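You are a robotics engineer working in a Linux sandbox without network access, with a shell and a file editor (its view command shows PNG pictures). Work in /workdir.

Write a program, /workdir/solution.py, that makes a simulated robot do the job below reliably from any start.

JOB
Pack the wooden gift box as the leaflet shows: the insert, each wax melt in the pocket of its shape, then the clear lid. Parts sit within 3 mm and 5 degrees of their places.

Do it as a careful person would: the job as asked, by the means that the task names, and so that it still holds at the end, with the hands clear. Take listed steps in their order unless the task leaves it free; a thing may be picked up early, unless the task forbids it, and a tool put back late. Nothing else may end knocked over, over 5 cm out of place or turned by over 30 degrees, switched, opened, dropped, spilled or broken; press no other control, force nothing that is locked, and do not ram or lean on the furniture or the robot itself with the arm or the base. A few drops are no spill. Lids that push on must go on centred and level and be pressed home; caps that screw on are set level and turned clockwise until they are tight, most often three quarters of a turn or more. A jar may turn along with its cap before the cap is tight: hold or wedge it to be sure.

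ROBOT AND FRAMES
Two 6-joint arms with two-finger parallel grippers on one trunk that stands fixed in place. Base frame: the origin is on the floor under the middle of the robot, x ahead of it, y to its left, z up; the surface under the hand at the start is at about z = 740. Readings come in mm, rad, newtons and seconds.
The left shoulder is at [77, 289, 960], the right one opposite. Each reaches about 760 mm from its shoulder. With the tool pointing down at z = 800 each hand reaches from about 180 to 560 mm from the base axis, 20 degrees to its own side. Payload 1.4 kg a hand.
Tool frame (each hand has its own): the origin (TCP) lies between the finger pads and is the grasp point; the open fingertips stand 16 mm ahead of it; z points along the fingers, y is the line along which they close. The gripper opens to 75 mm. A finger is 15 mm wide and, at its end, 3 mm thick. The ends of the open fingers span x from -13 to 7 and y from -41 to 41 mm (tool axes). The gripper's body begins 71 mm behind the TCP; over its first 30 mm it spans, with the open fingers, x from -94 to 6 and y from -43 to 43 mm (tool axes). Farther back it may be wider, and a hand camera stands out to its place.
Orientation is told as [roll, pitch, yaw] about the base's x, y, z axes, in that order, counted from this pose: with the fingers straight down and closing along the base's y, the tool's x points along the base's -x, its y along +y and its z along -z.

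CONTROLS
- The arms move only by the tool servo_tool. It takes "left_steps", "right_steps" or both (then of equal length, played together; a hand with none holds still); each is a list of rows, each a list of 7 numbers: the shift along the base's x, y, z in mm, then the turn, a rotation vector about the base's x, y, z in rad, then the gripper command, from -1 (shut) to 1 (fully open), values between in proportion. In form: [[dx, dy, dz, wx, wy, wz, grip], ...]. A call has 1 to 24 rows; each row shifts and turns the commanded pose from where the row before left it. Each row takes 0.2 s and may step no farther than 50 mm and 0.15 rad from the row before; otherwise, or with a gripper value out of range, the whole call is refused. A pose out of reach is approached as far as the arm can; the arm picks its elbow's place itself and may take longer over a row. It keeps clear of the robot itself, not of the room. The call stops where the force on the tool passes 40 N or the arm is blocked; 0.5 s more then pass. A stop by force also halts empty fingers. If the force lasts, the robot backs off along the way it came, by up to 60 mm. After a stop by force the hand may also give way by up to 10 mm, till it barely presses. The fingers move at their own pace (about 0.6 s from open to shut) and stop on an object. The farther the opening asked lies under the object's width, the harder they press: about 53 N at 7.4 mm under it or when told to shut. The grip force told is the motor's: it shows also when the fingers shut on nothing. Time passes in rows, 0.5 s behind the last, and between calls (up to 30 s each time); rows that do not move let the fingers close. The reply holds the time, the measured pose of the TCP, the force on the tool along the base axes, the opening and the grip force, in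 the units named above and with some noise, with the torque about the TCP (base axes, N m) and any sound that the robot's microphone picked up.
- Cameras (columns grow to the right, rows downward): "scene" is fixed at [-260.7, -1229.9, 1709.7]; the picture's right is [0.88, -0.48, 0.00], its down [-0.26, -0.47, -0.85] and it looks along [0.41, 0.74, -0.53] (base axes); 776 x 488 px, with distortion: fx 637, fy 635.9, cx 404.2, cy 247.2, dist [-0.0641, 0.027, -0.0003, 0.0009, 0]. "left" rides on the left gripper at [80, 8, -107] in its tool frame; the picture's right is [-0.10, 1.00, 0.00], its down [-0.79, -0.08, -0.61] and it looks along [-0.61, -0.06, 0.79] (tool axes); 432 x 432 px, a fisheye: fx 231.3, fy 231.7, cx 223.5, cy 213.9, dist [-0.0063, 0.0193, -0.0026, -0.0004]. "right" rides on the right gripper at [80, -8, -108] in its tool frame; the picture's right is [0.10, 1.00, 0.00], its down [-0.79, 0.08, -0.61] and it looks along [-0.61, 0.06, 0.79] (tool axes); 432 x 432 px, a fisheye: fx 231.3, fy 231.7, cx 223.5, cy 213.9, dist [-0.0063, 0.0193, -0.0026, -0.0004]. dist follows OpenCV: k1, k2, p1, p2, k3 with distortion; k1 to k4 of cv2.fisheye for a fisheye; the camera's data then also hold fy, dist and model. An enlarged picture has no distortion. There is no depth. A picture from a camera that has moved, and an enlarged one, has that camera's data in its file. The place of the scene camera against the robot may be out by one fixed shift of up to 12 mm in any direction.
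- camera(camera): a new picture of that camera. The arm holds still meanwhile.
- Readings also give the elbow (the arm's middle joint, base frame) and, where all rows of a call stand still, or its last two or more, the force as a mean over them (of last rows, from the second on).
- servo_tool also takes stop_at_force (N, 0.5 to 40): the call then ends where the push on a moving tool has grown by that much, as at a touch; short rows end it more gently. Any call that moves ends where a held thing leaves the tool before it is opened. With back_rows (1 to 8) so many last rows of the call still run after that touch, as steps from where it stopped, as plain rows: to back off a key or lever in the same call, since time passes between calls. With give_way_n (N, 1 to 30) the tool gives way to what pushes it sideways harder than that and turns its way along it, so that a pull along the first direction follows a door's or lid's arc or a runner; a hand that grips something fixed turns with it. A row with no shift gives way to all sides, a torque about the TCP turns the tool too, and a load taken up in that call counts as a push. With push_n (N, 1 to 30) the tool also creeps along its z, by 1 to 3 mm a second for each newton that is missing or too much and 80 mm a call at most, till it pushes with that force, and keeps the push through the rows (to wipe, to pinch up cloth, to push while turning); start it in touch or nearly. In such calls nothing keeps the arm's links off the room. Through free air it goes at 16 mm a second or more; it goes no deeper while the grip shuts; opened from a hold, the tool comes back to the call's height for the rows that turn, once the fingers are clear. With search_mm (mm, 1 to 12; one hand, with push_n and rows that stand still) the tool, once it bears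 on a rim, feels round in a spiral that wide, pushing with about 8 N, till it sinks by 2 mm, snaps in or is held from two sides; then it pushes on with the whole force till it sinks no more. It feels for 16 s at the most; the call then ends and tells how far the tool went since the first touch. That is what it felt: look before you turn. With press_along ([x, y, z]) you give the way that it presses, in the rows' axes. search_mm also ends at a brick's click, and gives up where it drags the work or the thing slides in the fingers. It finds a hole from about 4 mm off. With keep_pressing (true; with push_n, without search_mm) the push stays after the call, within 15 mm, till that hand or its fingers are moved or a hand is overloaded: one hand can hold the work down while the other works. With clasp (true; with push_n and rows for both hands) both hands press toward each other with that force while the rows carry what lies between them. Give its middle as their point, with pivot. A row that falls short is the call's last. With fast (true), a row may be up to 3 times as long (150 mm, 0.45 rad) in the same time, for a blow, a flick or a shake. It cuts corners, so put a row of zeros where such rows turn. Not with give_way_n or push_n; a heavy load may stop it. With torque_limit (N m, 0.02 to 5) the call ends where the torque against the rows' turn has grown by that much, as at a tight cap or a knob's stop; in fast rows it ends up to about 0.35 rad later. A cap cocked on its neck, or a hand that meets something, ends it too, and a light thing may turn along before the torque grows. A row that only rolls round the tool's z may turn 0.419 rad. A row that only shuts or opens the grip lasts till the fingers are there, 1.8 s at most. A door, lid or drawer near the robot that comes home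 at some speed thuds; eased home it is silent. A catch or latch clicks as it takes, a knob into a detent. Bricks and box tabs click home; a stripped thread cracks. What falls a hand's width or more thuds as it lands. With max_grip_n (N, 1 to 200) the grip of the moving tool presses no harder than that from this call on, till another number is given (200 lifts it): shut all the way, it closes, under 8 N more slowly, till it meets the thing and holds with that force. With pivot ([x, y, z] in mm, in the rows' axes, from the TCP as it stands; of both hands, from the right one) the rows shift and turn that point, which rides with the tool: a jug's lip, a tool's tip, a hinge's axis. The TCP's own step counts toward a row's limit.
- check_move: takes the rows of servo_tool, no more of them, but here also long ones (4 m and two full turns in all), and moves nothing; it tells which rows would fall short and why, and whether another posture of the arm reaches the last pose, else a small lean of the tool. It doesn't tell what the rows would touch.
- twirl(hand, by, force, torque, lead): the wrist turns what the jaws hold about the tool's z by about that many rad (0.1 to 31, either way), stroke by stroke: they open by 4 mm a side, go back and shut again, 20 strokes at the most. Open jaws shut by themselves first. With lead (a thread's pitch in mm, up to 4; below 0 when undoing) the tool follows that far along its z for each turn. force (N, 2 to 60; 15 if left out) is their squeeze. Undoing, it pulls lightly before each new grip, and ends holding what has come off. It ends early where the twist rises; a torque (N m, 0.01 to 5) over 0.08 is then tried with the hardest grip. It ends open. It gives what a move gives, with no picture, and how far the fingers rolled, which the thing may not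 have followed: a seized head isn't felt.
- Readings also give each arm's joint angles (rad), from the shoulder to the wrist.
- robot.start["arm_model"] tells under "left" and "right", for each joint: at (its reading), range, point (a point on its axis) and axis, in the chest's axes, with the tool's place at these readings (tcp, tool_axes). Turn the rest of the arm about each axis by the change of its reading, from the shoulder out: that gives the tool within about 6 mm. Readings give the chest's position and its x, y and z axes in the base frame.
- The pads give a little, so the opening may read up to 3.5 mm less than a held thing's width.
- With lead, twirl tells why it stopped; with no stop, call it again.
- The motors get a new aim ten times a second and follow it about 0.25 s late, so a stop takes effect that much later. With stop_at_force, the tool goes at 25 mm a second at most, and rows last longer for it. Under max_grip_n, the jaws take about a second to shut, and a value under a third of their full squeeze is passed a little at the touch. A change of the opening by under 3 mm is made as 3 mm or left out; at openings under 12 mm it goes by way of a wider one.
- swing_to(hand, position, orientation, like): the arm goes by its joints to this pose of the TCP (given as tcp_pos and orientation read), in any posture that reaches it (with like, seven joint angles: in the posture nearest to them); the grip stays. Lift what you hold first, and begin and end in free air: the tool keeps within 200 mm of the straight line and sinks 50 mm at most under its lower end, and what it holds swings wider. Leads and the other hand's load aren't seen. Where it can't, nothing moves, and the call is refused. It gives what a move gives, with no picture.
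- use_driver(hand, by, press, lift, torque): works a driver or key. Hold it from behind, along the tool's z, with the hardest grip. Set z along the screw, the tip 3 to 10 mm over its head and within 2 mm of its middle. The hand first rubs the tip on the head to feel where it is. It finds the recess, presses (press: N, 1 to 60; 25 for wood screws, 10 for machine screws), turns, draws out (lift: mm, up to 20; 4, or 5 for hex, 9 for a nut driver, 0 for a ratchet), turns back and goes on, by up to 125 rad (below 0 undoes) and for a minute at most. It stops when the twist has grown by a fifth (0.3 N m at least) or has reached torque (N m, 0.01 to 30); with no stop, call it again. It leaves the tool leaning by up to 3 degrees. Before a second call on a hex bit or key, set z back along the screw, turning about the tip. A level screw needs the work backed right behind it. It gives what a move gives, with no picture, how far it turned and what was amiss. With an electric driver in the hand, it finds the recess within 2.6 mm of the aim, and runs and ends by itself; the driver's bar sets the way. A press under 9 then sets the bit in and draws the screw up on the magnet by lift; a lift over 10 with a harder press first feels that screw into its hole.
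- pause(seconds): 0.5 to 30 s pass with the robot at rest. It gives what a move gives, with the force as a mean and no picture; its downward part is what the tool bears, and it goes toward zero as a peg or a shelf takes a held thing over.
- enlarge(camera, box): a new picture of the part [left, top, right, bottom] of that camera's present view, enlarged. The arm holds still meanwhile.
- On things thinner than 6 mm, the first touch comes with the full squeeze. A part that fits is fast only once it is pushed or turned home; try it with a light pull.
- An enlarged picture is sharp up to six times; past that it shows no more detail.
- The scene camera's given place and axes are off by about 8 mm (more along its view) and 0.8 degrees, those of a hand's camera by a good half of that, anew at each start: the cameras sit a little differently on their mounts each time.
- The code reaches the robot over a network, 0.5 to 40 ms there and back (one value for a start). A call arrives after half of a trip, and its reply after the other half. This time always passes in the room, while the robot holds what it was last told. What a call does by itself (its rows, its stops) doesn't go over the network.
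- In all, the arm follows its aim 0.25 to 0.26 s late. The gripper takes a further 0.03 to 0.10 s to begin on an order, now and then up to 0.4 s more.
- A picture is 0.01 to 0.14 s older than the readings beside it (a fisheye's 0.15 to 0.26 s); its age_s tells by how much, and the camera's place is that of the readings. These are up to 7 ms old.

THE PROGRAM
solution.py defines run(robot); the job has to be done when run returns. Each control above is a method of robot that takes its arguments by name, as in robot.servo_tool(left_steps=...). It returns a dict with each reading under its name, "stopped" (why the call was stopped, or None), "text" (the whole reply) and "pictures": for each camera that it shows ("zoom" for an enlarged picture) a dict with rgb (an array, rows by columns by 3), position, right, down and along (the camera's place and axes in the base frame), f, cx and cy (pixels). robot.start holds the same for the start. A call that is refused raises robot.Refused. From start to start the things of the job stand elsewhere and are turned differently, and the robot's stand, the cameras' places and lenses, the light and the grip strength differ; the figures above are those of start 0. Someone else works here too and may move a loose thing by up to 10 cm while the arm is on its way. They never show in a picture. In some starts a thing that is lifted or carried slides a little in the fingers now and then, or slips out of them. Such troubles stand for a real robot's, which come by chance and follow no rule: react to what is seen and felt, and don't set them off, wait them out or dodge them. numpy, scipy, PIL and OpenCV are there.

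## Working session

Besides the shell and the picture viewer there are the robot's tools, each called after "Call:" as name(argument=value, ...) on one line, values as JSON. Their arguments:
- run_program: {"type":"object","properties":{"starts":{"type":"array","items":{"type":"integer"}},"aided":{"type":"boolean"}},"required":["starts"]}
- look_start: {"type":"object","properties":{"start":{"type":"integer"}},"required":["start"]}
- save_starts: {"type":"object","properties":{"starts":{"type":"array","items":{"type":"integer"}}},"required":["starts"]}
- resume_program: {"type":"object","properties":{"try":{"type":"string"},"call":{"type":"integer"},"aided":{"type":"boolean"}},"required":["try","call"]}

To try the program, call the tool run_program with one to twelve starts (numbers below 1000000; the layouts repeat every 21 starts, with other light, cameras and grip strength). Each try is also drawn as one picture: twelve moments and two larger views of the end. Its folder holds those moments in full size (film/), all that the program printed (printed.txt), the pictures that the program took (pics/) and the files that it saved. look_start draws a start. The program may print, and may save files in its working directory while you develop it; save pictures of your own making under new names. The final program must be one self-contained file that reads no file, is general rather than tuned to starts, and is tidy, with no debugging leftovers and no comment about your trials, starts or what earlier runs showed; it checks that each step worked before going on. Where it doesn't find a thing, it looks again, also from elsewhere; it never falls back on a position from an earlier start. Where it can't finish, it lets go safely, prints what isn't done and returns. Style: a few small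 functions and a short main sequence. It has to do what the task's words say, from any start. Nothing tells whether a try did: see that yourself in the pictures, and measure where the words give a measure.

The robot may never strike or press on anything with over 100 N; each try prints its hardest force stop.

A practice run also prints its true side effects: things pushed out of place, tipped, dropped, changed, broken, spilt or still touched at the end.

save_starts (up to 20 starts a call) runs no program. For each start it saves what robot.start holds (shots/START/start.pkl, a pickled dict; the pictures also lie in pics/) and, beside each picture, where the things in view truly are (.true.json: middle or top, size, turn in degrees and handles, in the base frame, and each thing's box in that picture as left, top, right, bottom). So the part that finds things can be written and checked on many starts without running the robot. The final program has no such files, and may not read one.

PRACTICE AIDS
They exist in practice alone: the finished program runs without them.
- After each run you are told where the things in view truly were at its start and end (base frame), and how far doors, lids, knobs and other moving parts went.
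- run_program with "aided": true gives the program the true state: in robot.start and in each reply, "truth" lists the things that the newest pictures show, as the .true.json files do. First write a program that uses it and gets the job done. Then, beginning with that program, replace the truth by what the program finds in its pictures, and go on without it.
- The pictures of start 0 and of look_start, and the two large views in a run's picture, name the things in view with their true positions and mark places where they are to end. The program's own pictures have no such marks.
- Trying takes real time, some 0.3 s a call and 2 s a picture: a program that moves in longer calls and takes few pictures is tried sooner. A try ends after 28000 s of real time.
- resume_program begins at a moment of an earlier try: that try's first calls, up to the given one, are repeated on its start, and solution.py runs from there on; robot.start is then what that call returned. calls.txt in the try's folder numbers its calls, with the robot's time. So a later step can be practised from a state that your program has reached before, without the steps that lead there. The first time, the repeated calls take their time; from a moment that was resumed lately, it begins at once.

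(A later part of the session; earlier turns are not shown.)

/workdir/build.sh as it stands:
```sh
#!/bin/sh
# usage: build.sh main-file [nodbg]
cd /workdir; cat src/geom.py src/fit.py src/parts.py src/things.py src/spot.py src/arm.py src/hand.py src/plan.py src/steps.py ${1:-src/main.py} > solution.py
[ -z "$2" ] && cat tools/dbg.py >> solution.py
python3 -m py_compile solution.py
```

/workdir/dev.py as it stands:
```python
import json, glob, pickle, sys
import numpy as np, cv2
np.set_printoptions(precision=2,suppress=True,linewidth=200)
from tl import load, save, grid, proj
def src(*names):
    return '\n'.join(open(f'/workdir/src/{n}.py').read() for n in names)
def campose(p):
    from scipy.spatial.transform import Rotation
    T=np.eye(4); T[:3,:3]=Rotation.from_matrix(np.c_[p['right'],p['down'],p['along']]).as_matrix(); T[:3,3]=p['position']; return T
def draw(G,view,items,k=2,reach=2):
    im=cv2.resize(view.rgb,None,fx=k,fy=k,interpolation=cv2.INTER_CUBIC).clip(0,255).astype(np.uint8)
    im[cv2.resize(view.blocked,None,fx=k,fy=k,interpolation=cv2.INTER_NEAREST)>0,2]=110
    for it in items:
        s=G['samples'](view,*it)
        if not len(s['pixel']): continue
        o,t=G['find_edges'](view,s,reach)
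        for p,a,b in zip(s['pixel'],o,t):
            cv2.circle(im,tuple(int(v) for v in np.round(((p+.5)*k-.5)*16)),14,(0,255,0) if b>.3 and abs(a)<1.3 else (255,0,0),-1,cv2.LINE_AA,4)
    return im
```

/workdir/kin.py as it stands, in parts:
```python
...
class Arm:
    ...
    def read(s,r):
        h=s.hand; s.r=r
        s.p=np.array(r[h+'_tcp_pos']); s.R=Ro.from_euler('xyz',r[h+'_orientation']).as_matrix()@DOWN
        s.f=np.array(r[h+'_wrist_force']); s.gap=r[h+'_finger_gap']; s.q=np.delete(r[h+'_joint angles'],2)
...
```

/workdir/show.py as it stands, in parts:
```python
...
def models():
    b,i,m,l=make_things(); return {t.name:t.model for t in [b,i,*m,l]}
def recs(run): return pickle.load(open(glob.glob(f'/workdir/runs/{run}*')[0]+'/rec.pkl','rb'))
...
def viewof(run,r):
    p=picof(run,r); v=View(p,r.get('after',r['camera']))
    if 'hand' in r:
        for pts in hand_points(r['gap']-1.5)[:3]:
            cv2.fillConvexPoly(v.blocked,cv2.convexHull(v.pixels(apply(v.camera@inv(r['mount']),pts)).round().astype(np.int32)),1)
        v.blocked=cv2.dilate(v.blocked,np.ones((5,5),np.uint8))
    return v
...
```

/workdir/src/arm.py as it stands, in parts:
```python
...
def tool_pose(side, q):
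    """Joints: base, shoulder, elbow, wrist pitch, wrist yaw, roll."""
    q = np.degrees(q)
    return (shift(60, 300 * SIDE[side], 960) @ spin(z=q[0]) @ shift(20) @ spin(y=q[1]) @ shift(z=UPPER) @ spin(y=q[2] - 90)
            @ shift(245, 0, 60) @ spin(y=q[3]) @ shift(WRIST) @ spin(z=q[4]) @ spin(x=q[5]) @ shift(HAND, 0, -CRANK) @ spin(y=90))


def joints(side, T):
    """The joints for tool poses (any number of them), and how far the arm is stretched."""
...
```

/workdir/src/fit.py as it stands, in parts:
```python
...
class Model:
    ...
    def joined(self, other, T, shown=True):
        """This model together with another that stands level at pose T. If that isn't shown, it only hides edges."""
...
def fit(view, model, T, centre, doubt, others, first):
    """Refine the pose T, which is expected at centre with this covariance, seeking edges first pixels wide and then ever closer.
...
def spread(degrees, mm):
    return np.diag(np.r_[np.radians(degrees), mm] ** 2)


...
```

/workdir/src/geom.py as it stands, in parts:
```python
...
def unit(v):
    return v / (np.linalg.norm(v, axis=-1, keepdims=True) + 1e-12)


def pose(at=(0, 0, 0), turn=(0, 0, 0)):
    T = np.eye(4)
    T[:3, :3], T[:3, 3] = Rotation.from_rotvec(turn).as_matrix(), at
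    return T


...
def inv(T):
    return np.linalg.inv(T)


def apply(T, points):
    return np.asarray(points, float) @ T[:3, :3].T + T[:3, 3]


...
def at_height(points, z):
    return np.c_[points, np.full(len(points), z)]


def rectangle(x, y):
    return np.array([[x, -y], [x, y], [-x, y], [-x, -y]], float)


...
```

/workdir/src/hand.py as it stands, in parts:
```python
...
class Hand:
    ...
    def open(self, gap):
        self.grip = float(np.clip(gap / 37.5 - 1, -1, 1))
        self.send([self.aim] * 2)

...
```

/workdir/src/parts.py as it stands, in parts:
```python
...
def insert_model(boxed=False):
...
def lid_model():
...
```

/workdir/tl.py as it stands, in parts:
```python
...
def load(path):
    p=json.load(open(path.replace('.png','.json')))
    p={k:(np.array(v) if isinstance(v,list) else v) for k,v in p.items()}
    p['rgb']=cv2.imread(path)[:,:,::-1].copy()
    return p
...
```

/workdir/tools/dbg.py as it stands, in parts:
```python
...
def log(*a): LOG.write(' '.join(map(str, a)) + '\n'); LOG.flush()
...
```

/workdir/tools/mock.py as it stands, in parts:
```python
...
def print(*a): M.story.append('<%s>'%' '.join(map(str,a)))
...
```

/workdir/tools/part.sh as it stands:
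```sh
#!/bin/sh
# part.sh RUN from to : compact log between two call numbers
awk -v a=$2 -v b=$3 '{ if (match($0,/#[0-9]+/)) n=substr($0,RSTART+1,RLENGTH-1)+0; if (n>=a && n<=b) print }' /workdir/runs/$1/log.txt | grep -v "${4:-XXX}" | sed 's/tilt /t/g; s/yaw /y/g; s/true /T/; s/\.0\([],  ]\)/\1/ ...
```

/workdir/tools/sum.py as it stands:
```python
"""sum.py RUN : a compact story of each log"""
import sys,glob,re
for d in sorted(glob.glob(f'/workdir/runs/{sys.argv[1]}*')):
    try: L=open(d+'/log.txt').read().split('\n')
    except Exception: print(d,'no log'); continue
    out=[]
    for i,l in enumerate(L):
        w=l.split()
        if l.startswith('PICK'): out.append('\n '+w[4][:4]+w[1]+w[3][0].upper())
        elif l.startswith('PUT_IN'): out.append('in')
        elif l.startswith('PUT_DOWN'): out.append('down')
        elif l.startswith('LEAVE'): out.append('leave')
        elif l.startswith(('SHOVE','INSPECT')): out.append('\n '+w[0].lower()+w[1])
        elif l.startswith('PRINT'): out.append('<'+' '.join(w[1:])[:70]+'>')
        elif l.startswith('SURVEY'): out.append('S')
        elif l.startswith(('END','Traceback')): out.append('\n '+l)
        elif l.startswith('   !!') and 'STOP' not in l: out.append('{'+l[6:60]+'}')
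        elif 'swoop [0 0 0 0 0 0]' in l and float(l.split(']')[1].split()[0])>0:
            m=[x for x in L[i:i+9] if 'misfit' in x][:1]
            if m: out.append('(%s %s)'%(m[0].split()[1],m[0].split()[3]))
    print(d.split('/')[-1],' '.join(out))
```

```bash
cd /workdir && ./build.sh && tools/part.sh 028_start10 385 440 | head -120; sed -n 400,420p runs/028_start10/calls.txt | cut -c1-260
```

```text
 #385 triangle ok 0.96(2) f1075 [476.5 -84.8 750.4] y-90.7 t0.5 T[482, -88] z750 y-91 t0
 #386 square ok 0.98(2) f1094 [477.7 -22.8 750.1] y-1.3 t0.2 T[479, -26] z750 y-1 t0
 #387 drop ok 0.99(2) f1059 [479.1 39.6 749.9] y-91.6 t0.3 T[482, 36] z750 y-91 t0
 plan left width 18 lean 39 head 4>-91 
PICK #387 t571 left lid 
 #394 lid ok 0.71(9) f230 [504. 178.2 740.4] y3.8 t0.2 T[504, 180] z740 y5 t0
 settle x2 [0. 0.9 0.4] 0.2deg F [ 1.5 -0.2 -1.8]
 #397 lid ok 0.79(7) f230 [504. 179.7 739.8] y4.7 t0.2 T[504, 180] z740 y5 t0
 settle x5 [-1.2 -0.1 -0.7] 0.3deg F [-2.2 0.4 0.2]
 #403 lid ok 0.80(7) f230 [503.8 178.4 740.3] y4.1 t0.1 T[504, 180] z740 y5 t0
 shut gap 17.6 37.2
 #406 lid ok 0.81(7) f230 [495.8 181.5 753.6] y4.2 t1.9 T[498, 183] z752 y5 t2
 plan left width 18 lean 37 head 5>-91 
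PUT_IN #406 t610 left lid 
 #411 lid ok 0.84(7) f230 [515.9 -22. 807.9] y-90.8 t1.3 T[499, -10] z793 y-90 t1
 #411 insert FAIL 0.15(4) f230 [509.9 -23. 746.4] y-91 t0.2 T[511, -26] z746 y-91 t0
 #412 insert ok 0.74(9) f230 [515.3 -32.4 746.2] y-91.7 t0.2 T[511, -26] z746 y-91 t0
 misfit 11 58.8 65.2 [-10.1 -0.7 62. ] [ 1.3 -0.8 0.6]
PRINT #412 the arm doesn't reach so far
RECOVER #412 t623
 plan left width 18 lean 40 head -91>30 via [372.8 138.9 740. ] y30 t0.0
PUT_DOWN #413 t627 left lid 
 #419 lid FAIL 0.28(4) f230 [370.2 138. 770.6] y29.8 t0.7 T[378, 145] z742 y31 t15
 settle x2 [ 8. -0.6 12.9] 2.2deg F [-4. 1.9 15.5]
 #424 lid FAIL 0.28(4) f230 [383. 138.7 753.2] y30.2 t2.2 T[388, 143] z740 y31 t7
 #425 lid FAIL 0.29(4) f230 [383. 138.7 753.2] y30.2 t2.2 T[388, 143] z740 y31 t7
 #426 lid FAIL 0.29(4) f230 [383. 138.7 753.2] y30.2 t2.2 T[388, 143] z740 y31 t7
PRINT #426 the lid isn't where it was
RECOVER #426 t650
 #431 lid FAIL 0.10(4) f460 [476. 364. 740.] y40 t0 T[388, 143] z740 y31 t7
 #432 lid FAIL 0.39(4) f302 [388. 132. 740.] y25 t0 T[388, 143] z740 y31 t7
 #433 lid FAIL 0.11(4) f543 [532. 424. 740.] y55 t0 T[388, 143] z740 y31 t7
SURVEY #433 lost ['lid'] left [ 0. 18.2 -15.5 -111.2 -5.2 -0.2]
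 #436 lid FAIL 0.39(4) f273 [392. 144. 740.] y30 t0 T[388, 143] z740 y31 t7
 #437 lid FAIL 0.08(4) f353 [484. 372. 740.] y55 t0 T[388, 143] z740 y31 t7
 #438 lid FAIL 0.10(4) f329 [464. 180. 740.] y25 t0 T[388, 143] z740 y31 t7
SURVEY #438 lost ['lid'] left [ 0. 18.2 -15.5 -111.2 -5.2 -0.2]
400 602.6 s servo_tool
401 603.9 s servo_tool
402 605.2 s servo_tool
403 605.3 s camera
404 608.2 s servo_tool
405 610.1 s servo_tool
406 610.1 s camera
407 613.0 s servo_tool
408 617.1 s servo_tool
409 621.3 s servo_tool
410 622.6 s servo_tool
411 622.6 s camera
412 624.1 s camera
413 626.8 s servo_tool
414 629.0 s servo_tool
415 633.1 s servo_tool
416 637.3 s servo_tool
417 639.8 s servo_tool
418 641.9 s servo_tool
419 642.0 s camera
420 644.9 s servo_tool
```

```bash
cd /workdir && python3 tools/sum.py 028_start12; grep -n "PICK.*lid" runs/028_start12/log.txt | head -3
```

```text
028_start12 S S S S 
 inse#27R in <#46 stopped in row 6 (right hand): the held thing left the tool; the c> S 
 inse#53R in (1.8 0.4) leave 
 star#82R in (1.2 7.6) leave 
 hexa#114R in (0.7 -0.2) leave 
 hear#149R in (1.1 2.7) leave 
 tria#190R <#198 the triangle isn't where it was> S 
 tria#206R in (0.9 4.7) leave 
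 squa#241R in (1.1 1.4) leave 
 drop#277R down 
 drop#313R in (0.3 1.8) leave 
 shove#355 
 inspect#364 
 shove#374 
 lid#384L in <#411 the insert isn't where it was> {left hand out of reach, approached as far as the arm c} S in (2.2 12.2) (2.7 13.5) (2.2 12.6) (2.5 11.3) (3.8 12.0) (6.1 12.8) (1.5 11.6) leave <#521 the lid didn't sink home> down <#529 the arm doesn't reach so far> down 
 lid#540R in <#570 the place of the lid has moved> in (0.8 11.6) leave <#590 the lid didn't sink home> down 
 lid#601R in (1.7 12.2) (0.8 12.2) (1.5 11.9) leave <#662 the lid didn't sink home> in (0.7 12.1) (0.2 11.7) leave <#692 the lid didn't sink home> down 
 lid#703R in (2.2 11.9) (1.3 12.6) (2.8 11.0) (1.9 12.4) (2.0 12.3) (4.4 12.4) (2.6 12.1) <#782 the lid doesn't go in> <#784 not done: lid> S down <#804 the lid isn't where it was> 
 END calls 807 sim 1270 cpu 178
326:PICK #384 t580 left lid  
514:PICK #540 t856 right lid  
566:PICK #601 t963 right lid  
```

```bash
cd /workdir && tools/part.sh 028_start12 352 445 swoop | head -70;  tools/part.sh 028_start12 780 810 swoop
```

```text
 #352 drop ok 0.89(2) f435 [535.2 -11. 750.5] y-89.5 t1.3 T[536, -12] z750 y-89 t1
 #352 insert ok 0.88(2) f435 [567.5 -72.3 745.3] y-89.8 t0.1 T[567, -74] z746 y-90 t0
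 misfit 0.3 1.2 1.8 [ 0.2 -0. 1.5] [ 0.4 -1.2 0.3]
LEAVE #352 t537 right drop
 #354 drop ok 1.00(2) f434 [535.6 -10.4 750.1] y-89.4 t0.7 T[536, -13] z750 y-90 t0
 #354 insert ok 0.86(2) f434 [567.9 -72.3 746.4] y-89.7 t0 T[567, -74] z746 y-90 t0
 misfit 0.1 -0.5 -0.1 [-0. 0.1 -0.3] [0.6 0.3 0.2]
SHOVE #355 t541 
 #358 insert ok 0.73(9) f230 [568.4 -71.7 745.1] y-89.1 t0.2 T[567, -74] z746 y-90 t0
 settle x2 [0.3 0.7 0. ] 0.2deg F [10.5 5. -1.5]
 #364 insert ok 0.82(9) f230 [554.2 -72.1 744.3] y-89.7 t0.3 T[552, -74] z746 y-90 t0
INSPECT #364 t557
 #366 insert ok 0.83(9) f230 [553.8 -73.4 745.1] y-89.3 t0.2 T[552, -74] z746 y-90 t0
 #367 insert ok 0.76(7) f337 [554.5 -72.5 745.2] y-89.3 t0.2 T[552, -74] z746 y-90 t0
 #368 box ok 0.93(2) f279 [555.6 -72.3 739.4] y-89.3 t0.4 T[553, -73] z740 y-90 t0
 #369 star ok 0.82(7) f1350 [ 587.8 -133.8 749.5] y54.3 t0.6 T[585, -137] z750 y-162 t0
 #370 hexagon ok 0.75(7) f1432 [586.3 -72.6 749.2] y31.5 t0.7 T[584, -74] z750 y-89 t0
 #371 heart ok 0.88(2) f1421 [586.2 -11.1 749.3] y-89.3 t0.6 T[584, -13] z750 y-90 t0
 #372 triangle ok 0.90(2) f1091 [ 523.5 -134.6 748.5] y31 t0.9 T[518, -132] z750 y30 t0
 #373 square ok 0.93(2) f1105 [523.1 -73.2 748.2] y90.1 t0.3 T[520, -74] z750 y89 t0
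 #374 drop ok 0.92(2) f1049 [522.3 -11.3 748.7] y-88.5 t0.5 T[523, -12] z750 y-90 t0
SHOVE #374 t560 
 #377 insert ok 0.79(9) f230 [552.8 -72. 745.7] y-89.3 t0.2 T[552, -74] z746 y-90 t0
 settle x3 [ 0.4 -1.3 0.1] 0.1deg F [ 1.4 -0.3 2.6]
 #384 insert ok 0.83(9) f230 [545.3 -72. 745.1] y-89.6 t0.2 T[544, -73] z746 y-91 t0
 plan left width 18 lean 48 head -4>-90 
PICK #384 t580 left lid 
 #392 lid ok 0.82(9) f230 [553.5 151.4 740.1] y-3.2 t0.1 T[552, 153] z740 y-2 t0
 settle x2 [ 1. -1.1 -0.4] 0.1deg F [ 3.8 -1.9 -1.9]
 #395 lid ok 0.79(7) f230 [551.8 152.1 739.4] y-3.2 t0.1 T[552, 153] z740 y-2 t0
 settle x3 [ 0.7 -0.3 -0.5] 0.2deg F [ 3.9 -1.7 -1.9]
 #399 lid ok 0.67(7) f230 [551.9 151.3 739.9] y-3.2 t0.2 T[552, 153] z740 y-2 t0
 shut gap 17.7 38.0
 #402 lid ok 0.71(7) f230 [540.5 156.6 749.2] y-3.2 t2.1 T[542, 158] z745 y-2 t3
 plan left width 18 lean 46 head -3>-89 
PUT_IN #402 t615 left lid 
 #407 lid FAIL 0.69(7) f230 [541.7 -66.7 781. ] y-89.4 t2.5 T[542, -66] z770 y-88 t4
 #408 lid ok 0.68(9) f230 [541.7 -67. 780.9] y-89.4 t2.4 T[542, -66] z770 y-88 t4
 #408 insert FAIL 0.57(9) f230 [545.3 -72. 745.1] y-89.6 t0.2 T[542, -79] z746 y-91 t0
 #409 insert FAIL 0.58(9) f230 [545.3 -72. 745.1] y-89.6 t0.2 T[542, -79] z746 y-91 t0
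 #410 insert FAIL 0.56(9) f230 [545.3 -72. 745.1] y-89.6 t0.2 T[542, -79] z746 y-91 t0
 #411 insert FAIL 0.57(9) f230 [545.3 -72. 745.1] y-89.6 t0.2 T[542, -79] z746 y-91 t0
PRINT #411 the insert isn't where it was
RECOVER #411 t627
 !! left hand out of reach, approached as far as the arm can: row 5 (row 5: the arm can't take that pose from this posture; short by 22 mm a
 #423 insert ok 0.78(9) f282 [512.1 -58. 745.3] y-96.7 t0.2 T[513, -59] z746 y-98 t0
SURVEY #423 lost [] right [ 0. -6.7 0.3 -44.6 5.6 -50.9]
 plan left width 18 lean 1 head -15>-97 
PUT_IN #423 t659 left lid 
 #431 lid FAIL 0.43(7) f230 [511.6 -54.9 785.9] y-96.5 t1.5 T[511, -55] z781 y-96 t1
 #432 lid ok 0.74(9) f230 [511.8 -58.5 785.7] y-96.8 t2.4 T[511, -55] z781 y-96 t1
 #432 insert ok 0.63(9) f230 [516.1 -60.1 746. ] y-98.9 t0.1 T[513, -59] z746 y-98 t0
 misfit 12.3 33.2 41.5 [-3. -5.5 37.3] [-0.9 -1.6 2.7]
 settle x3 [ 1.4 0.1 -2.2] 0.4deg F [ 6.7 -3.7 -1.7]
 #436 lid ok 0.75(7) f230 [519. -59.9 769. ] y-98.9 t0.4 T[517, -59] z767 y-98 t1
 #436 insert ok 0.77(7) f230 [514.6 -59.8 746.4] y-98.9 t0.1 T[513, -59] z746 y-98 t0
 misfit 3.4 21.8 22.9 [-0.4 3.2 22.4] [ 0.4 -0. -0.1]
 #438 lid ok 0.73(7) f230 [520.9 -61.3 769.7] y-99 t0.8 T[520, -61] z770 y-98 t1
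 #438 insert ok 0.76(7) f230 [513. -59.3 745. ] y-98.9 t0 T[513, -59] z746 y-98 t0
 misfit 6.9 23.7 27.4 [ 1.3 6.6 25.5] [ 0.9 -0.4 -0.1]
 #441 lid ok 0.73(7) f230 [517.6 -60.7 761.5] y-99.1 t0.5 T[517, -60] z761 y-99 t1
 #441 insert ok 0.76(7) f230 [513.6 -59.6 745.8] y-98.9 t0 T[513, -59] z746 y-98 t0
 misfit 3.3 14.8 16.9 [ 0.6 2.8 15.9] [ 0.4 -0.3 -0.2]
 #443 lid ok 0.74(7) f230 [516.3 -60.3 756.8] y-99.1 t0.3 T[516, -60] z757 y-99 t0
 #443 insert ok 0.77(7) f230 [513.7 -59.4 745.5] y-98.8 t0 T[513, -59] z746 y-98 t0
 misfit 2.2 11.1 12.2 [ 0.7 1.5 11.7] [-0. -0.3 -0.2]
 #445 lid ok 0.73(7) f230 [515.9 -60.2 760.5] y-99 t0.4 T[514, -59] z759 y-99 t0
 #445 insert ok 0.74(7) f230 [514.8 -59.8 746.8] y-98.9 t0 T[513, -59] z746 y-98 t0
 misfit 0.6 12.5 13.9 [ 0.1 -0.1 13.2] [ 0.1 -0.3 -0.2]
 #780 lid ok 0.77(7) f230 [484.8 -68.7 756.5] y67.2 t0.5 T[483, -70] z757 y67 t1
 #780 insert ok 0.67(7) f230 [483.1 -66.2 745.4] y-113.1 t0 T[481, -67] z746 y-113 t0
 misfit 2.6 10.3 12.1 [-1.6 -1.3 11.2] [-0.1 0.5 0.2]
 #782 lid ok 0.77(7) f230 [488.3 -66.8 765.4] y67.1 t0.9 T[486, -68] z765 y67 t1
 #782 insert ok 0.67(7) f230 [483.3 -66.1 745.6] y-113.1 t0 T[481, -67] z746 y-113 t0
 misfit 4.4 18.1 21.7 [ 1.4 -3.6 19.9] [-0.9 -0.4 0.2]
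PRINT #782 the lid doesn't go in
RECOVER #782 t1220
PRINT #784 not done: lid
 #791 insert ok 0.78(9) f393 [481.5 -68.4 745.8] y-113 t0.1 T[481, -67] z746 y-113 t0
SURVEY #791 lost [] left [ 0. 9.5 -1.8 -3.3 2.7 -24.9]
 plan right width 18 lean 1 head 15>0 via [ 422.3 -299.9 740. ] y0 t0.0
PUT_DOWN #791 t1237 right lid 
 #797 lid ok 0.78(9) f230 [ 425.5 -302.4 773.9] y-0.2 t0.7 T[427, -303] z776 y0 t1
 settle x2 [4.8 0.3 2.6] 0.6deg F [ 5.5 0.1 -3.5]
 #802 lid FAIL 0.50(9) f230 [ 427.6 -299.5 742.6] y-0.1 t0.6 T[426, -299] z740 y1 t0
 #803 lid FAIL 0.49(9) f230 [ 427.6 -299.5 742.6] y-0.1 t0.6 T[426, -299] z740 y1 t0
 #804 lid FAIL 0.48(9) f230 [ 427.6 -299.5 742.6] y-0.1 t0.6 T[426, -299] z740 y1 t0
PRINT #804 the lid isn't where it was
RECOVER #804 t1261
END calls 807 sim 1270 cpu 178
```

```bash
cd /workdir && cat > /tmp/q.py <<'E'
import pickle,sys,numpy as np
np.set_printoptions(precision=2,suppress=True,linewidth=200)
exec(''.join(open(f'/workdir/src/{n}.py').read() for n in 'geom fit parts things spot arm hand'.split()))
for run,ns in (('028_start12',(402,407,408,411)),('028_start10',(406,411,412))):
    R=pickle.load(open(f'runs/{run}/rec.pkl','rb'))
    for r in R:
        if r['n'] in ns and r['name'] in('lid','insert'):
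            print(run,r['n'],r['name'],r['motors'],r['hand'][:3,3],'stretch',joints(r['side'],tool_pose(r['side'],r['motors']))[1].round(),r['offsets']*1000,[t['centre'] for t in r['truth'] if 'lid' in t['name']])
E
python3 /tmp/q.py; sed -n 402,409p runs/028_start12/calls.txt; ls runs/028_start12 | head -20
```

```text
028_start12 402 lid [-0.35  0.62  1.93 -0.18  0.24 -0.2 ] [535.34 155.89 804.67] stretch 343.0 [  0.     8.65  -0.64   3.   -11.32  -8.4 ] [[542.0, 158.0, 777.0]]
028_start12 407 lid [-0.52  1.26  0.5   0.91 -0.67  0.87] [543.12 -61.36 836.38] stretch 512.0 [  0.     8.65  -0.64   3.   -11.32  -8.4 ] [[542.0, -66.0, 805.0]]
028_start12 408 lid [-0.52  1.26  0.5   0.91 -0.67  0.87] [543.12 -61.36 836.38] stretch 512.0 [  0.     8.65  -0.64   3.   -11.32  -8.4 ] [[542.0, -66.0, 805.0]]
028_start12 408 insert [-0.52  1.26  0.5   0.91 -0.67  0.87] [543.12 -61.36 836.38] stretch 512.0 [  0.     8.65  -0.64   3.   -11.32  -8.4 ] [[542.0, -66.0, 805.0]]
028_start12 411 insert [-0.52  1.26  0.5   0.91 -0.67  0.87] [543.12 -61.36 836.38] stretch 512.0 [  0.     8.65  -0.64   3.   -11.32  -8.4 ] [[542.0, -66.0, 806.0]]
028_start10 406 lid [-0.31  0.59  1.86  0.18  0.24 -0.31] [491.54 180.55 810.91] stretch 356.0 [   0.     17.84  -15.5  -110.05   -0.2    -4.02] [[498.0, 183.0, 783.0]]
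028_start10 411 lid [-0.47  1.13  0.62  1.13 -0.6   1.01] [514.82 -15.47 865.14] stretch 507.0 [   0.     17.84  -15.5  -110.05   -0.2    -4.02] [[499.0, -10.0, 822.0]]
028_start10 411 insert [-0.47  1.13  0.62  1.13 -0.6   1.01] [514.82 -15.47 865.14] stretch 507.0 [   0.     17.84  -15.5  -110.05   -0.2    -4.02] [[499.0, -10.0, 822.0]]
028_start10 412 insert [-0.47  1.13  0.62  1.13 -0.6   1.01] [514.82 -15.47 865.14] stretch 507.0 [   0.     17.84  -15.5  -110.05   -0.2    -4.02] [[510.0, -16.0, 836.0]]
402 614.7 s camera
403 617.6 s servo_tool
404 621.7 s servo_tool
405 625.2 s servo_tool
406 627.0 s servo_tool
407 627.0 s camera
408 627.5 s camera
409 629.7 s camera
calls.txt
film
film.png
log.txt
pics
printed.txt
rec.pkl
solution.py
```

```bash
cd /workdir && cat multi.py | head -40; python3 multi.py 028_start12:802 028_start12:431 028_start12:399 028_start12:408
```

```text
"""multi.py RUN:n RUN:n ... : recorded fits from several runs, enlarged twice"""
import sys; sys.path.insert(0,'/workdir')
from show import *
M=models(); ims=[]; k=1 if len(sys.argv)>5 else 2
for a in sys.argv[1:]:
    run,n=a.split(':'); R=recs(run); r0=[r for r in R if r['n']==int(n)]; rs=[r for r in r0 if 'pose' in r]
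    if not rs: ims.append(cv2.resize(picof(run,r0[0])['rgb'],None,fx=k,fy=k)); continue
    v=viewof(run,rs[-1]); fix=lambda r,T: v.camera@inv(r['after'])@T
    ims.append(draw(globals(),v,[(M[r['name']],fix(r,r['pose']),[(M[o],T) for o,T in r['others']]) for r in rs],k=k))
save('f',grid(ims,min(len(ims),4//k)))
```

View /workdir/v/f.png

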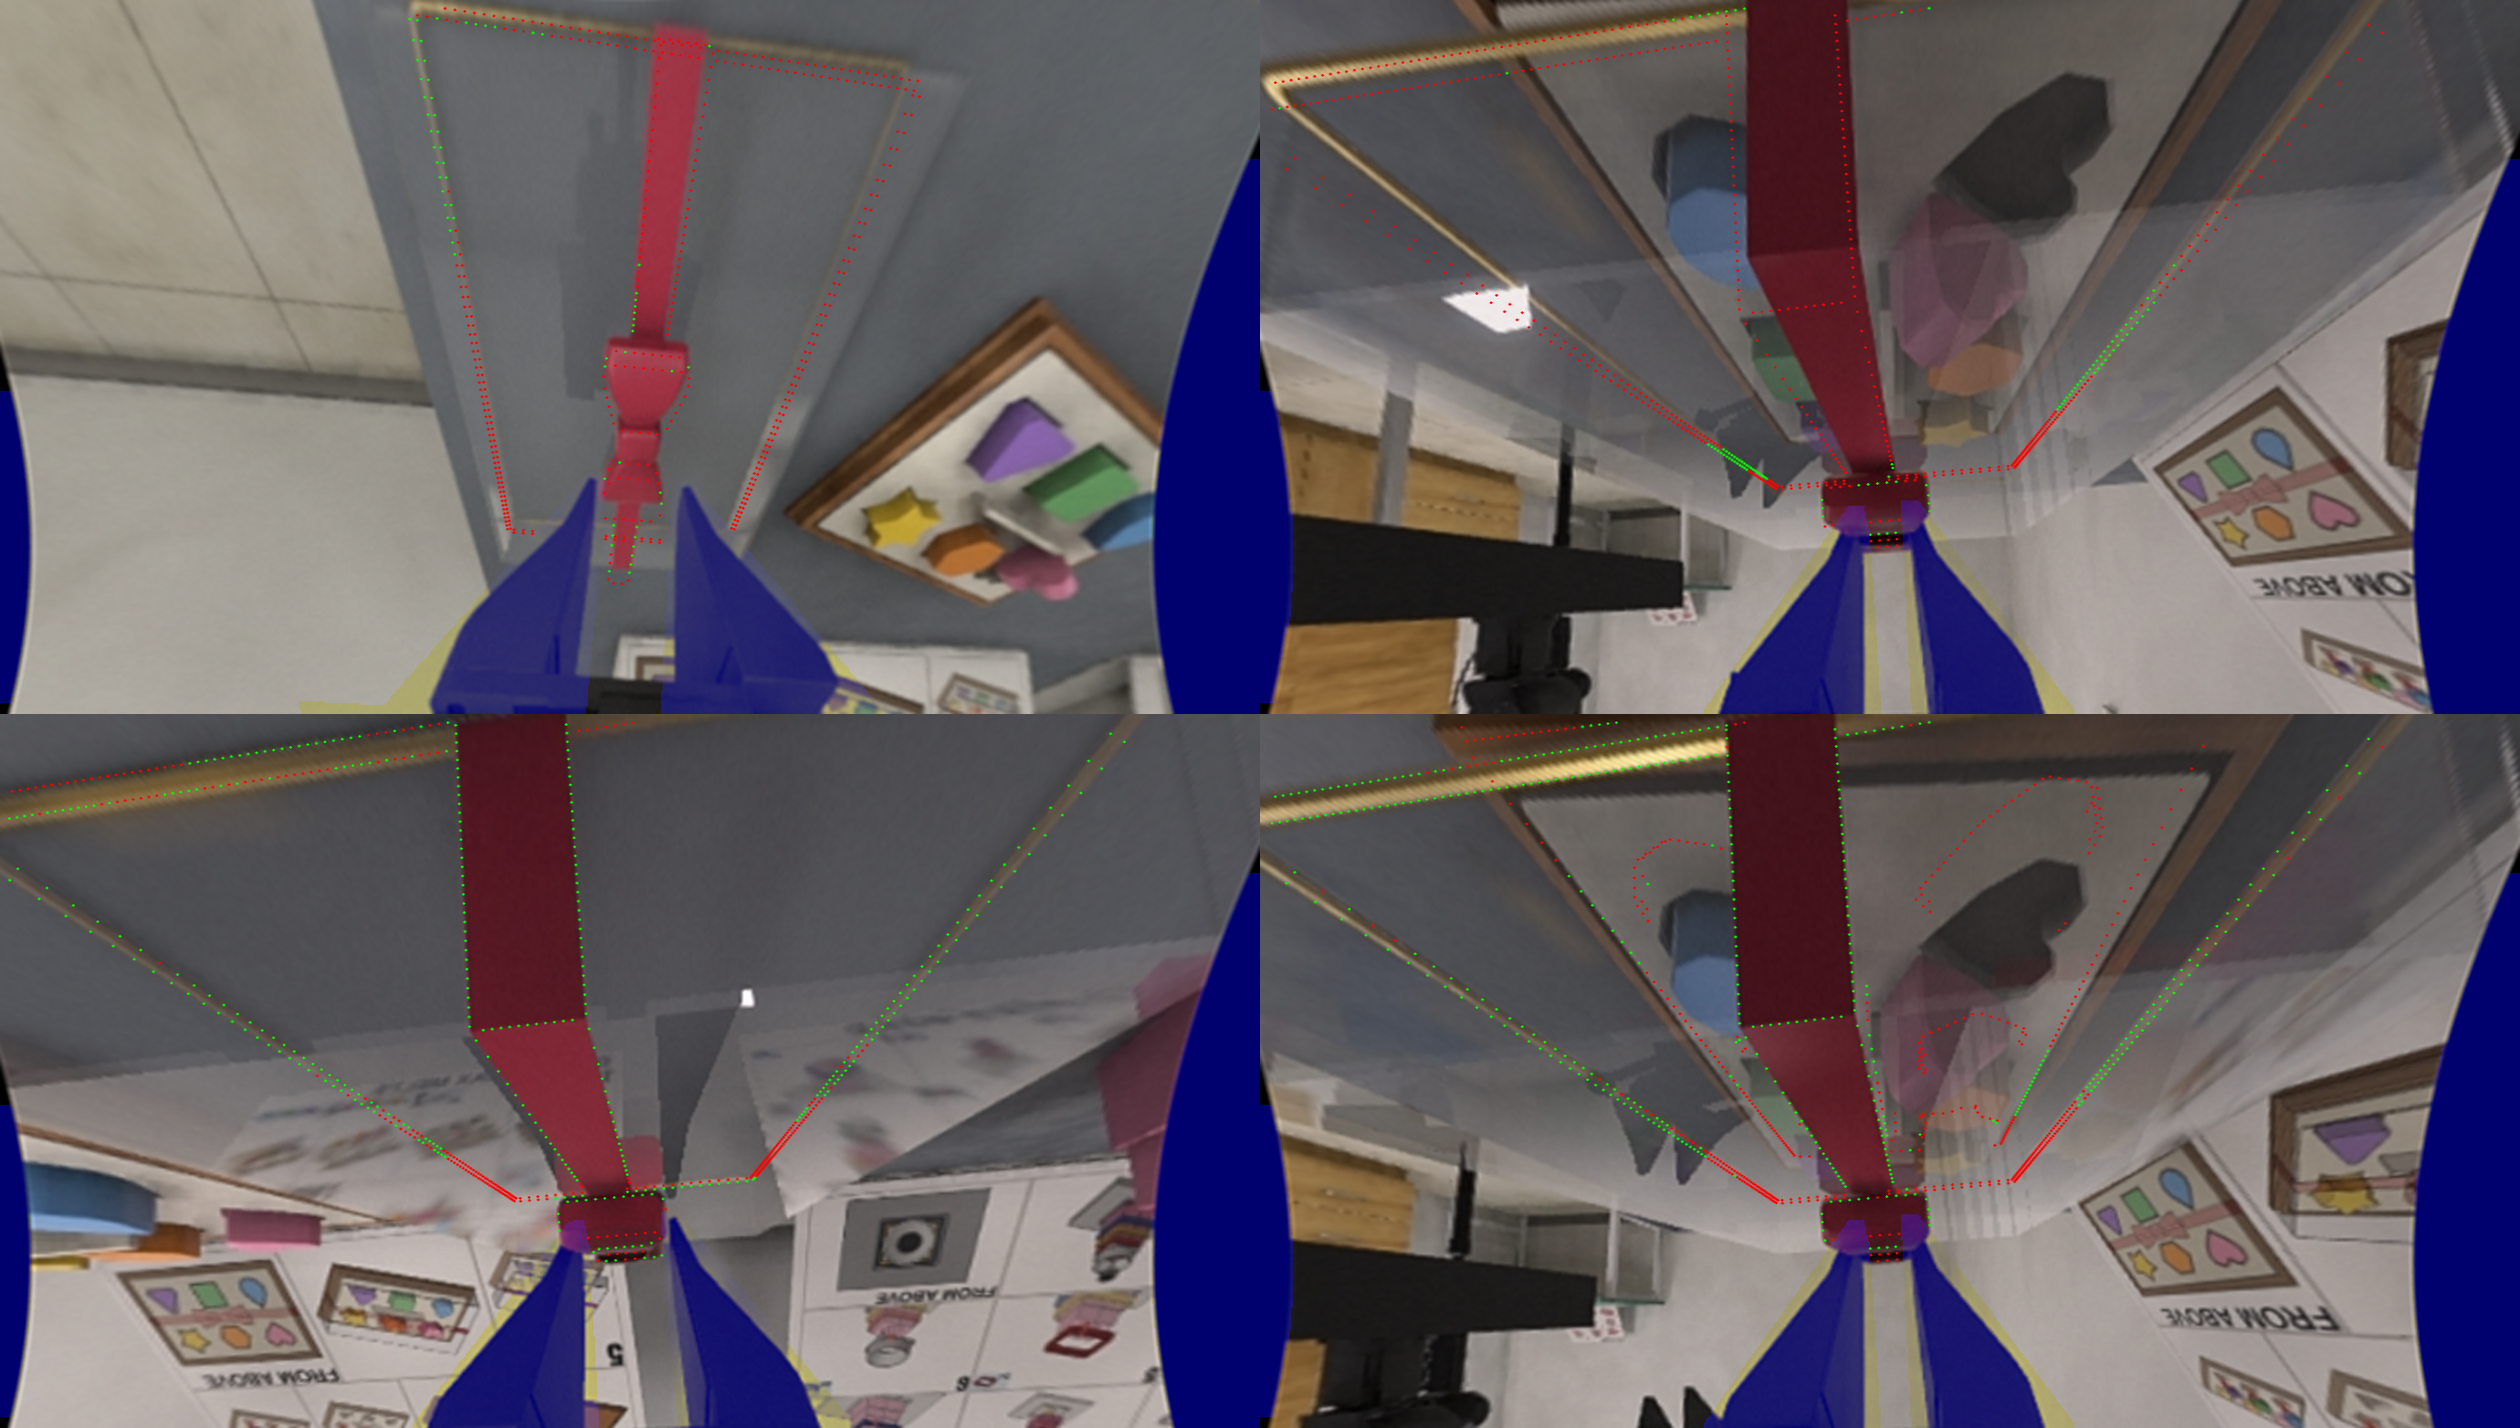

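```bash
cd /workdir && cat show.py | head -30; cat > tools/lidshare.py <<'E'
import sys,glob; sys.path.insert(0,'/workdir')
from show import *
import re
def lid(w):
    m=lid_model(); m.edges[:8,16]=w; return m
rng=np.random.default_rng(0); out={}
runs=sorted(d.split('/')[-1] for d in glob.glob('/workdir/runs/02[78]*'))
for run in runs:
    R=[r for r in recs(run) if r['name']=='lid' and r.get('ok')]
    for r in R[::max(1,len(R)//8)]:
        v=viewof(run,r); T=v.camera@inv(r['after'])@r['pose']
        starts=[T@pose(unit(rng.normal(size=3))*[12,12,6],rng.normal(size=3)*0.05) for _ in range(3)]
        for w in (1,0.7,0.5):
            m=lid(w); D=spread([6,6,8],[5,5,5])
            g,Tg,_=fit(v,m,T,T,D,(),5)
            out.setdefault((w,'good'),[]).append(g)
            for S in starts:
                b,Tb,_=fit(v,m,S,S,D,(),8); e=np.linalg.norm(apply(Tb,at_height(rectangle(106,73),0))-apply(Tg,at_height(rectangle(106,73),0)),axis=1).max()
                out.setdefault((w,'bad' if e>5 else 'mid' if e>2 else 'conv'),[]).append(b)
for k in sorted(out): print(k,len(out[k]),np.percentile(out[k],[0,2,10,50,90,98,100]).round(2))
E
time python3 tools/lidshare.py
```

```text
"""show.py RUN n1 n2 ... : draw the recorded fits of these calls"""
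import sys; sys.path.insert(0,'/workdir')
from dev import *
exec(src('geom','fit','parts','things','arm','hand'))
def models():
    b,i,m,l=make_things(); return {t.name:t.model for t in [b,i,*m,l]}
def recs(run): return pickle.load(open(glob.glob(f'/workdir/runs/{run}*')[0]+'/rec.pkl','rb'))
def zooms(run): return sorted(glob.glob(glob.glob(f'/workdir/runs/{run}*')[0]+'/pics/*_zoom.png'),key=lambda f:int(f.split('/')[-1].split('_')[0]))
def picof(run,r):
    if 'pic' not in r: return load(zooms(run)[r['z']])
    return dict(r['pic'],rgb=cv2.imdecode(np.frombuffer(r['pic']['png'],np.uint8),1))
def viewof(run,r):
    p=picof(run,r); v=View(p,r.get('after',r['camera']))
    if 'hand' in r:
        for pts in hand_points(r['gap']-1.5)[:3]:
            cv2.fillConvexPoly(v.blocked,cv2.convexHull(v.pixels(apply(v.camera@inv(r['mount']),pts)).round().astype(np.int32)),1)
        v.blocked=cv2.dilate(v.blocked,np.ones((5,5),np.uint8))
    return v
if __name__=='__main__':
    run=sys.argv[1]; R=recs(run); M=models(); ims=[]; args=sys.argv[2:]; k=1
    if args[0]=='big': k=2; args=args[1:]
    for n in map(int,args):
        r0=[r for r in R if r['n']==n]; rs=[r for r in r0 if 'pose' in r]
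        if not rs: ims.append(cv2.resize(picof(run,r0[0])['rgb'],None,fx=k,fy=k)); continue
        v=viewof(run,rs[-1]); fix=lambda r,T: v.camera@inv(r['after'])@T
        ims.append(draw(globals(),v,[(M[r['name']],fix(r,r['pose']),[(M[o],T) for o,T in r['others']]) for r in rs],k=k))
    save('f',grid(ims,min(len(ims),4//k)))
(0.5, 'bad') 320 [0.04 0.08 0.11 0.2  0.47 0.58 0.7 ]
(0.5, 'conv') 33 [0.74 0.76 0.78 0.83 0.88 0.93 0.94]
(0.5, 'good') 121 [0.73 0.76 0.79 0.84 0.89 0.9  0.95]
(0.5, 'mid') 10 [0.3  0.32 0.42 0.69 0.81 0.87 0.88]
(0.7, 'bad') 320 [0.04 0.08 0.11 0.22 0.5  0.59 0.66]
(0.7, 'conv') 36 [0.72 0.72 0.75 0.82 0.89 0.94 0.94]
(0.7, 'good') 121 [0.64 0.68 0.74 0.82 0.87 0.9  0.94]
(0.7, 'mid') 7 [0.5  0.51 0.52 0.63 0.72 0.73 0.74]
(1, 'bad') 313 [0.05 0.08 0.11 0.24 0.46 0.57 0.66]
(1, 'conv') 41 [0.61 0.62 0.7  0.8  0.91 0.96 0.96]
(1, 'good') 121 [0.5  0.57 0.65 0.79 0.87 0.91 0.95]
(1, 'mid') 9 [0.31 0.34 0.5  0.65 0.73 0.79 0.81]
real	0m46.206s
user	0m45.977s
sys	0m0.316s
```

```bash
cd /workdir && cat > tools/shares.py <<'E'
import sys,glob,re,numpy as np
from collections import defaultdict
for d in sorted(sum([glob.glob(f'/workdir/runs/{a}*') for a in sys.argv[1:]],[])):
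    S=defaultdict(list); ctx=''
    for l in open(d+'/log.txt'):
        w=l.split()
        if l.startswith(('PICK','PUT_IN','PUT_DOWN')): ctx=w[0][:6].lower()+':'+(w[4] if w[4] in('lid','insert') else 'melt')
        elif l.startswith(('SHOVE','INSPECT','RECOVER')): ctx=w[0].lower()
        m=re.match(r'\s+#\d+ (\w+) (ok|FAIL) ([\d.]+)',l)
        if m and ctx not in('','recover'): S[ctx,m[1] if m[1] in('lid','insert','box') else 'melt'].append(float(m[3]))
    keys=[('put_in:insert','box'),('put_in:insert','insert'),('pick:insert','insert'),('put_in:melt','insert'),('put_in:melt','melt'),('pick:melt','melt'),('inspect','insert'),('inspect','melt'),('pick:lid','lid'),('put_in:lid','lid'),('put_in:lid','insert')]
    print(d.split('/')[-1].ljust(12),' '.join('%2.0f/%2.0f'%(100*np.percentile(S[k],10),100*np.median(S[k])) if S[k] else '  -  ' for k in keys))
print('             box   ins   pickI tray  melt  pickM inspI inspM pickL lid   tray')
E
python3 tools/shares.py 027 028
```

```text
027_start10  57/88 75/76 76/78 20/87 83/88 15/88 82/84 78/87 81/83 77/81  8/11
027_start11  91/92 72/73 73/82 82/90 83/88 85/91 84/84 74/90 80/82 78/85 71/74
027_start4   84/90 76/76 75/76 77/87 79/87 83/90 80/82 72/75 73/74 69/73 68/70
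027_start5   77/83 75/76 75/82   -     -     -     -     -     -     -     -  
027_start6   52/89 72/76 76/77 80/88 77/88 77/88 79/81 73/88 76/78 78/79 72/74
027_start8   47/74 63/71 72/76 81/87 74/84 72/87 85/85 79/84 72/74 76/78 65/73
028_start10  84/90 76/79 77/84 70/88 92/95 72/93 81/82 80/96 76/80 81/84 59/64
028_start12  92/95 79/82 79/85 82/87 86/93 74/92 77/80 78/89 66/78 68/74 61/68
028_start13  69/78 74/74 79/82 81/87 87/95 85/94 79/81 82/91 65/76 67/69 67/70
028_start14  55/60 70/78 75/80 82/91 84/95 77/92 83/84 82/92 79/80 82/84 68/76
028_start15  80/89 72/75 82/83 83/89 82/92 68/90 81/83 77/87 25/68 68/70 40/70
028_start5   82/85 69/72 77/79 83/90 86/95 72/88 78/80 81/92 75/78 82/84 73/75
             box   ins   pickI tray  melt  pickM inspI inspM pickL lid   tray
```

```bash
cd /workdir && cat > tools/guideshare.py <<'E'
import sys,glob; sys.path.insert(0,'/workdir')
from show import *
rng=np.random.default_rng(0); out={}
M=models(); boxed=insert_model(True)
runs=sorted(d.split('/')[-1] for d in glob.glob('/workdir/runs/02[78]*'))
for run in runs:
    A=recs(run)
    for name,over in (('insert','lid'),('box','insert')):
        R=[r for i,r in enumerate(A) if r['name']==name and r.get('ok') and A[i-1]['name']==over and A[i-1].get('held')]
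        for r in R[::max(1,len(R)//6)]:
            v=viewof(run,r); F=v.camera@inv(r['after']); T=F@r['pose']
            others=[(M[o],U) for o,U in r['others'] if o!=over and o not in dict(r['riders'])]+[(M[o],v.camera@inv(r['camera'])@U) for o,U in r['others'] if o==over]
            starts=[T@pose(unit(rng.normal(size=3))*[8,8,5],rng.normal(size=3)*[0.005,0.005,0.04]) for _ in range(4)]
            for shown in (False,True):
                m=boxed if name=='insert' else M[name]
                for o,U in r['riders']: m=m.joined(M[o],U,shown)
                if name=='box' and shown: continue
                D=spread([1,1,10],[20,20,4])
                g,Tg,_=fit(v,m,T,T,D,others,5)
                out.setdefault((name,shown,'good'),[]).append(g)
                for S in starts:
                    b,Tb,_=fit(v,m,S,S,D,others,8); e=np.linalg.norm((apply(Tb,at_height(rectangle(106,73),0))-apply(Tg,at_height(rectangle(106,73),0))),axis=1).max()
                    out.setdefault((name,shown,'bad' if e>4 else 'mid' if e>1.5 else 'conv'),[]).append(b)
for k in sorted(out): print(k,len(out[k]),np.percentile(out[k],[0,2,10,50,90,98,100]).round(2))
E
time python3 tools/guideshare.py
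```

```text
('box', False, 'bad') 191 [0.18 0.2  0.26 0.46 0.76 0.82 0.89]
('box', False, 'conv') 57 [0.74 0.75 0.8  0.89 0.97 0.98 0.98]
('box', False, 'good') 69 [0.64 0.72 0.78 0.88 0.93 0.97 0.98]
('box', False, 'mid') 28 [0.42 0.44 0.61 0.77 0.94 0.96 0.96]
('insert', False, 'bad') 160 [0.16 0.18 0.21 0.3  0.42 0.53 0.57]
('insert', False, 'conv') 48 [0.51 0.62 0.65 0.73 0.78 0.79 0.8 ]
('insert', False, 'good') 55 [0.6  0.63 0.64 0.72 0.77 0.79 0.82]
('insert', False, 'mid') 12 [0.39 0.4  0.44 0.53 0.57 0.63 0.64]
('insert', True, 'bad') 103 [0.15 0.15 0.19 0.26 0.39 0.49 0.54]
('insert', True, 'conv') 81 [0.54 0.57 0.61 0.7  0.76 0.79 0.82]
('insert', True, 'good') 55 [0.56 0.57 0.61 0.7  0.77 0.81 0.82]
('insert', True, 'mid') 36 [0.33 0.35 0.43 0.54 0.66 0.69 0.74]
real	1m20.604s
user	1m20.340s
sys	0m0.236s
```

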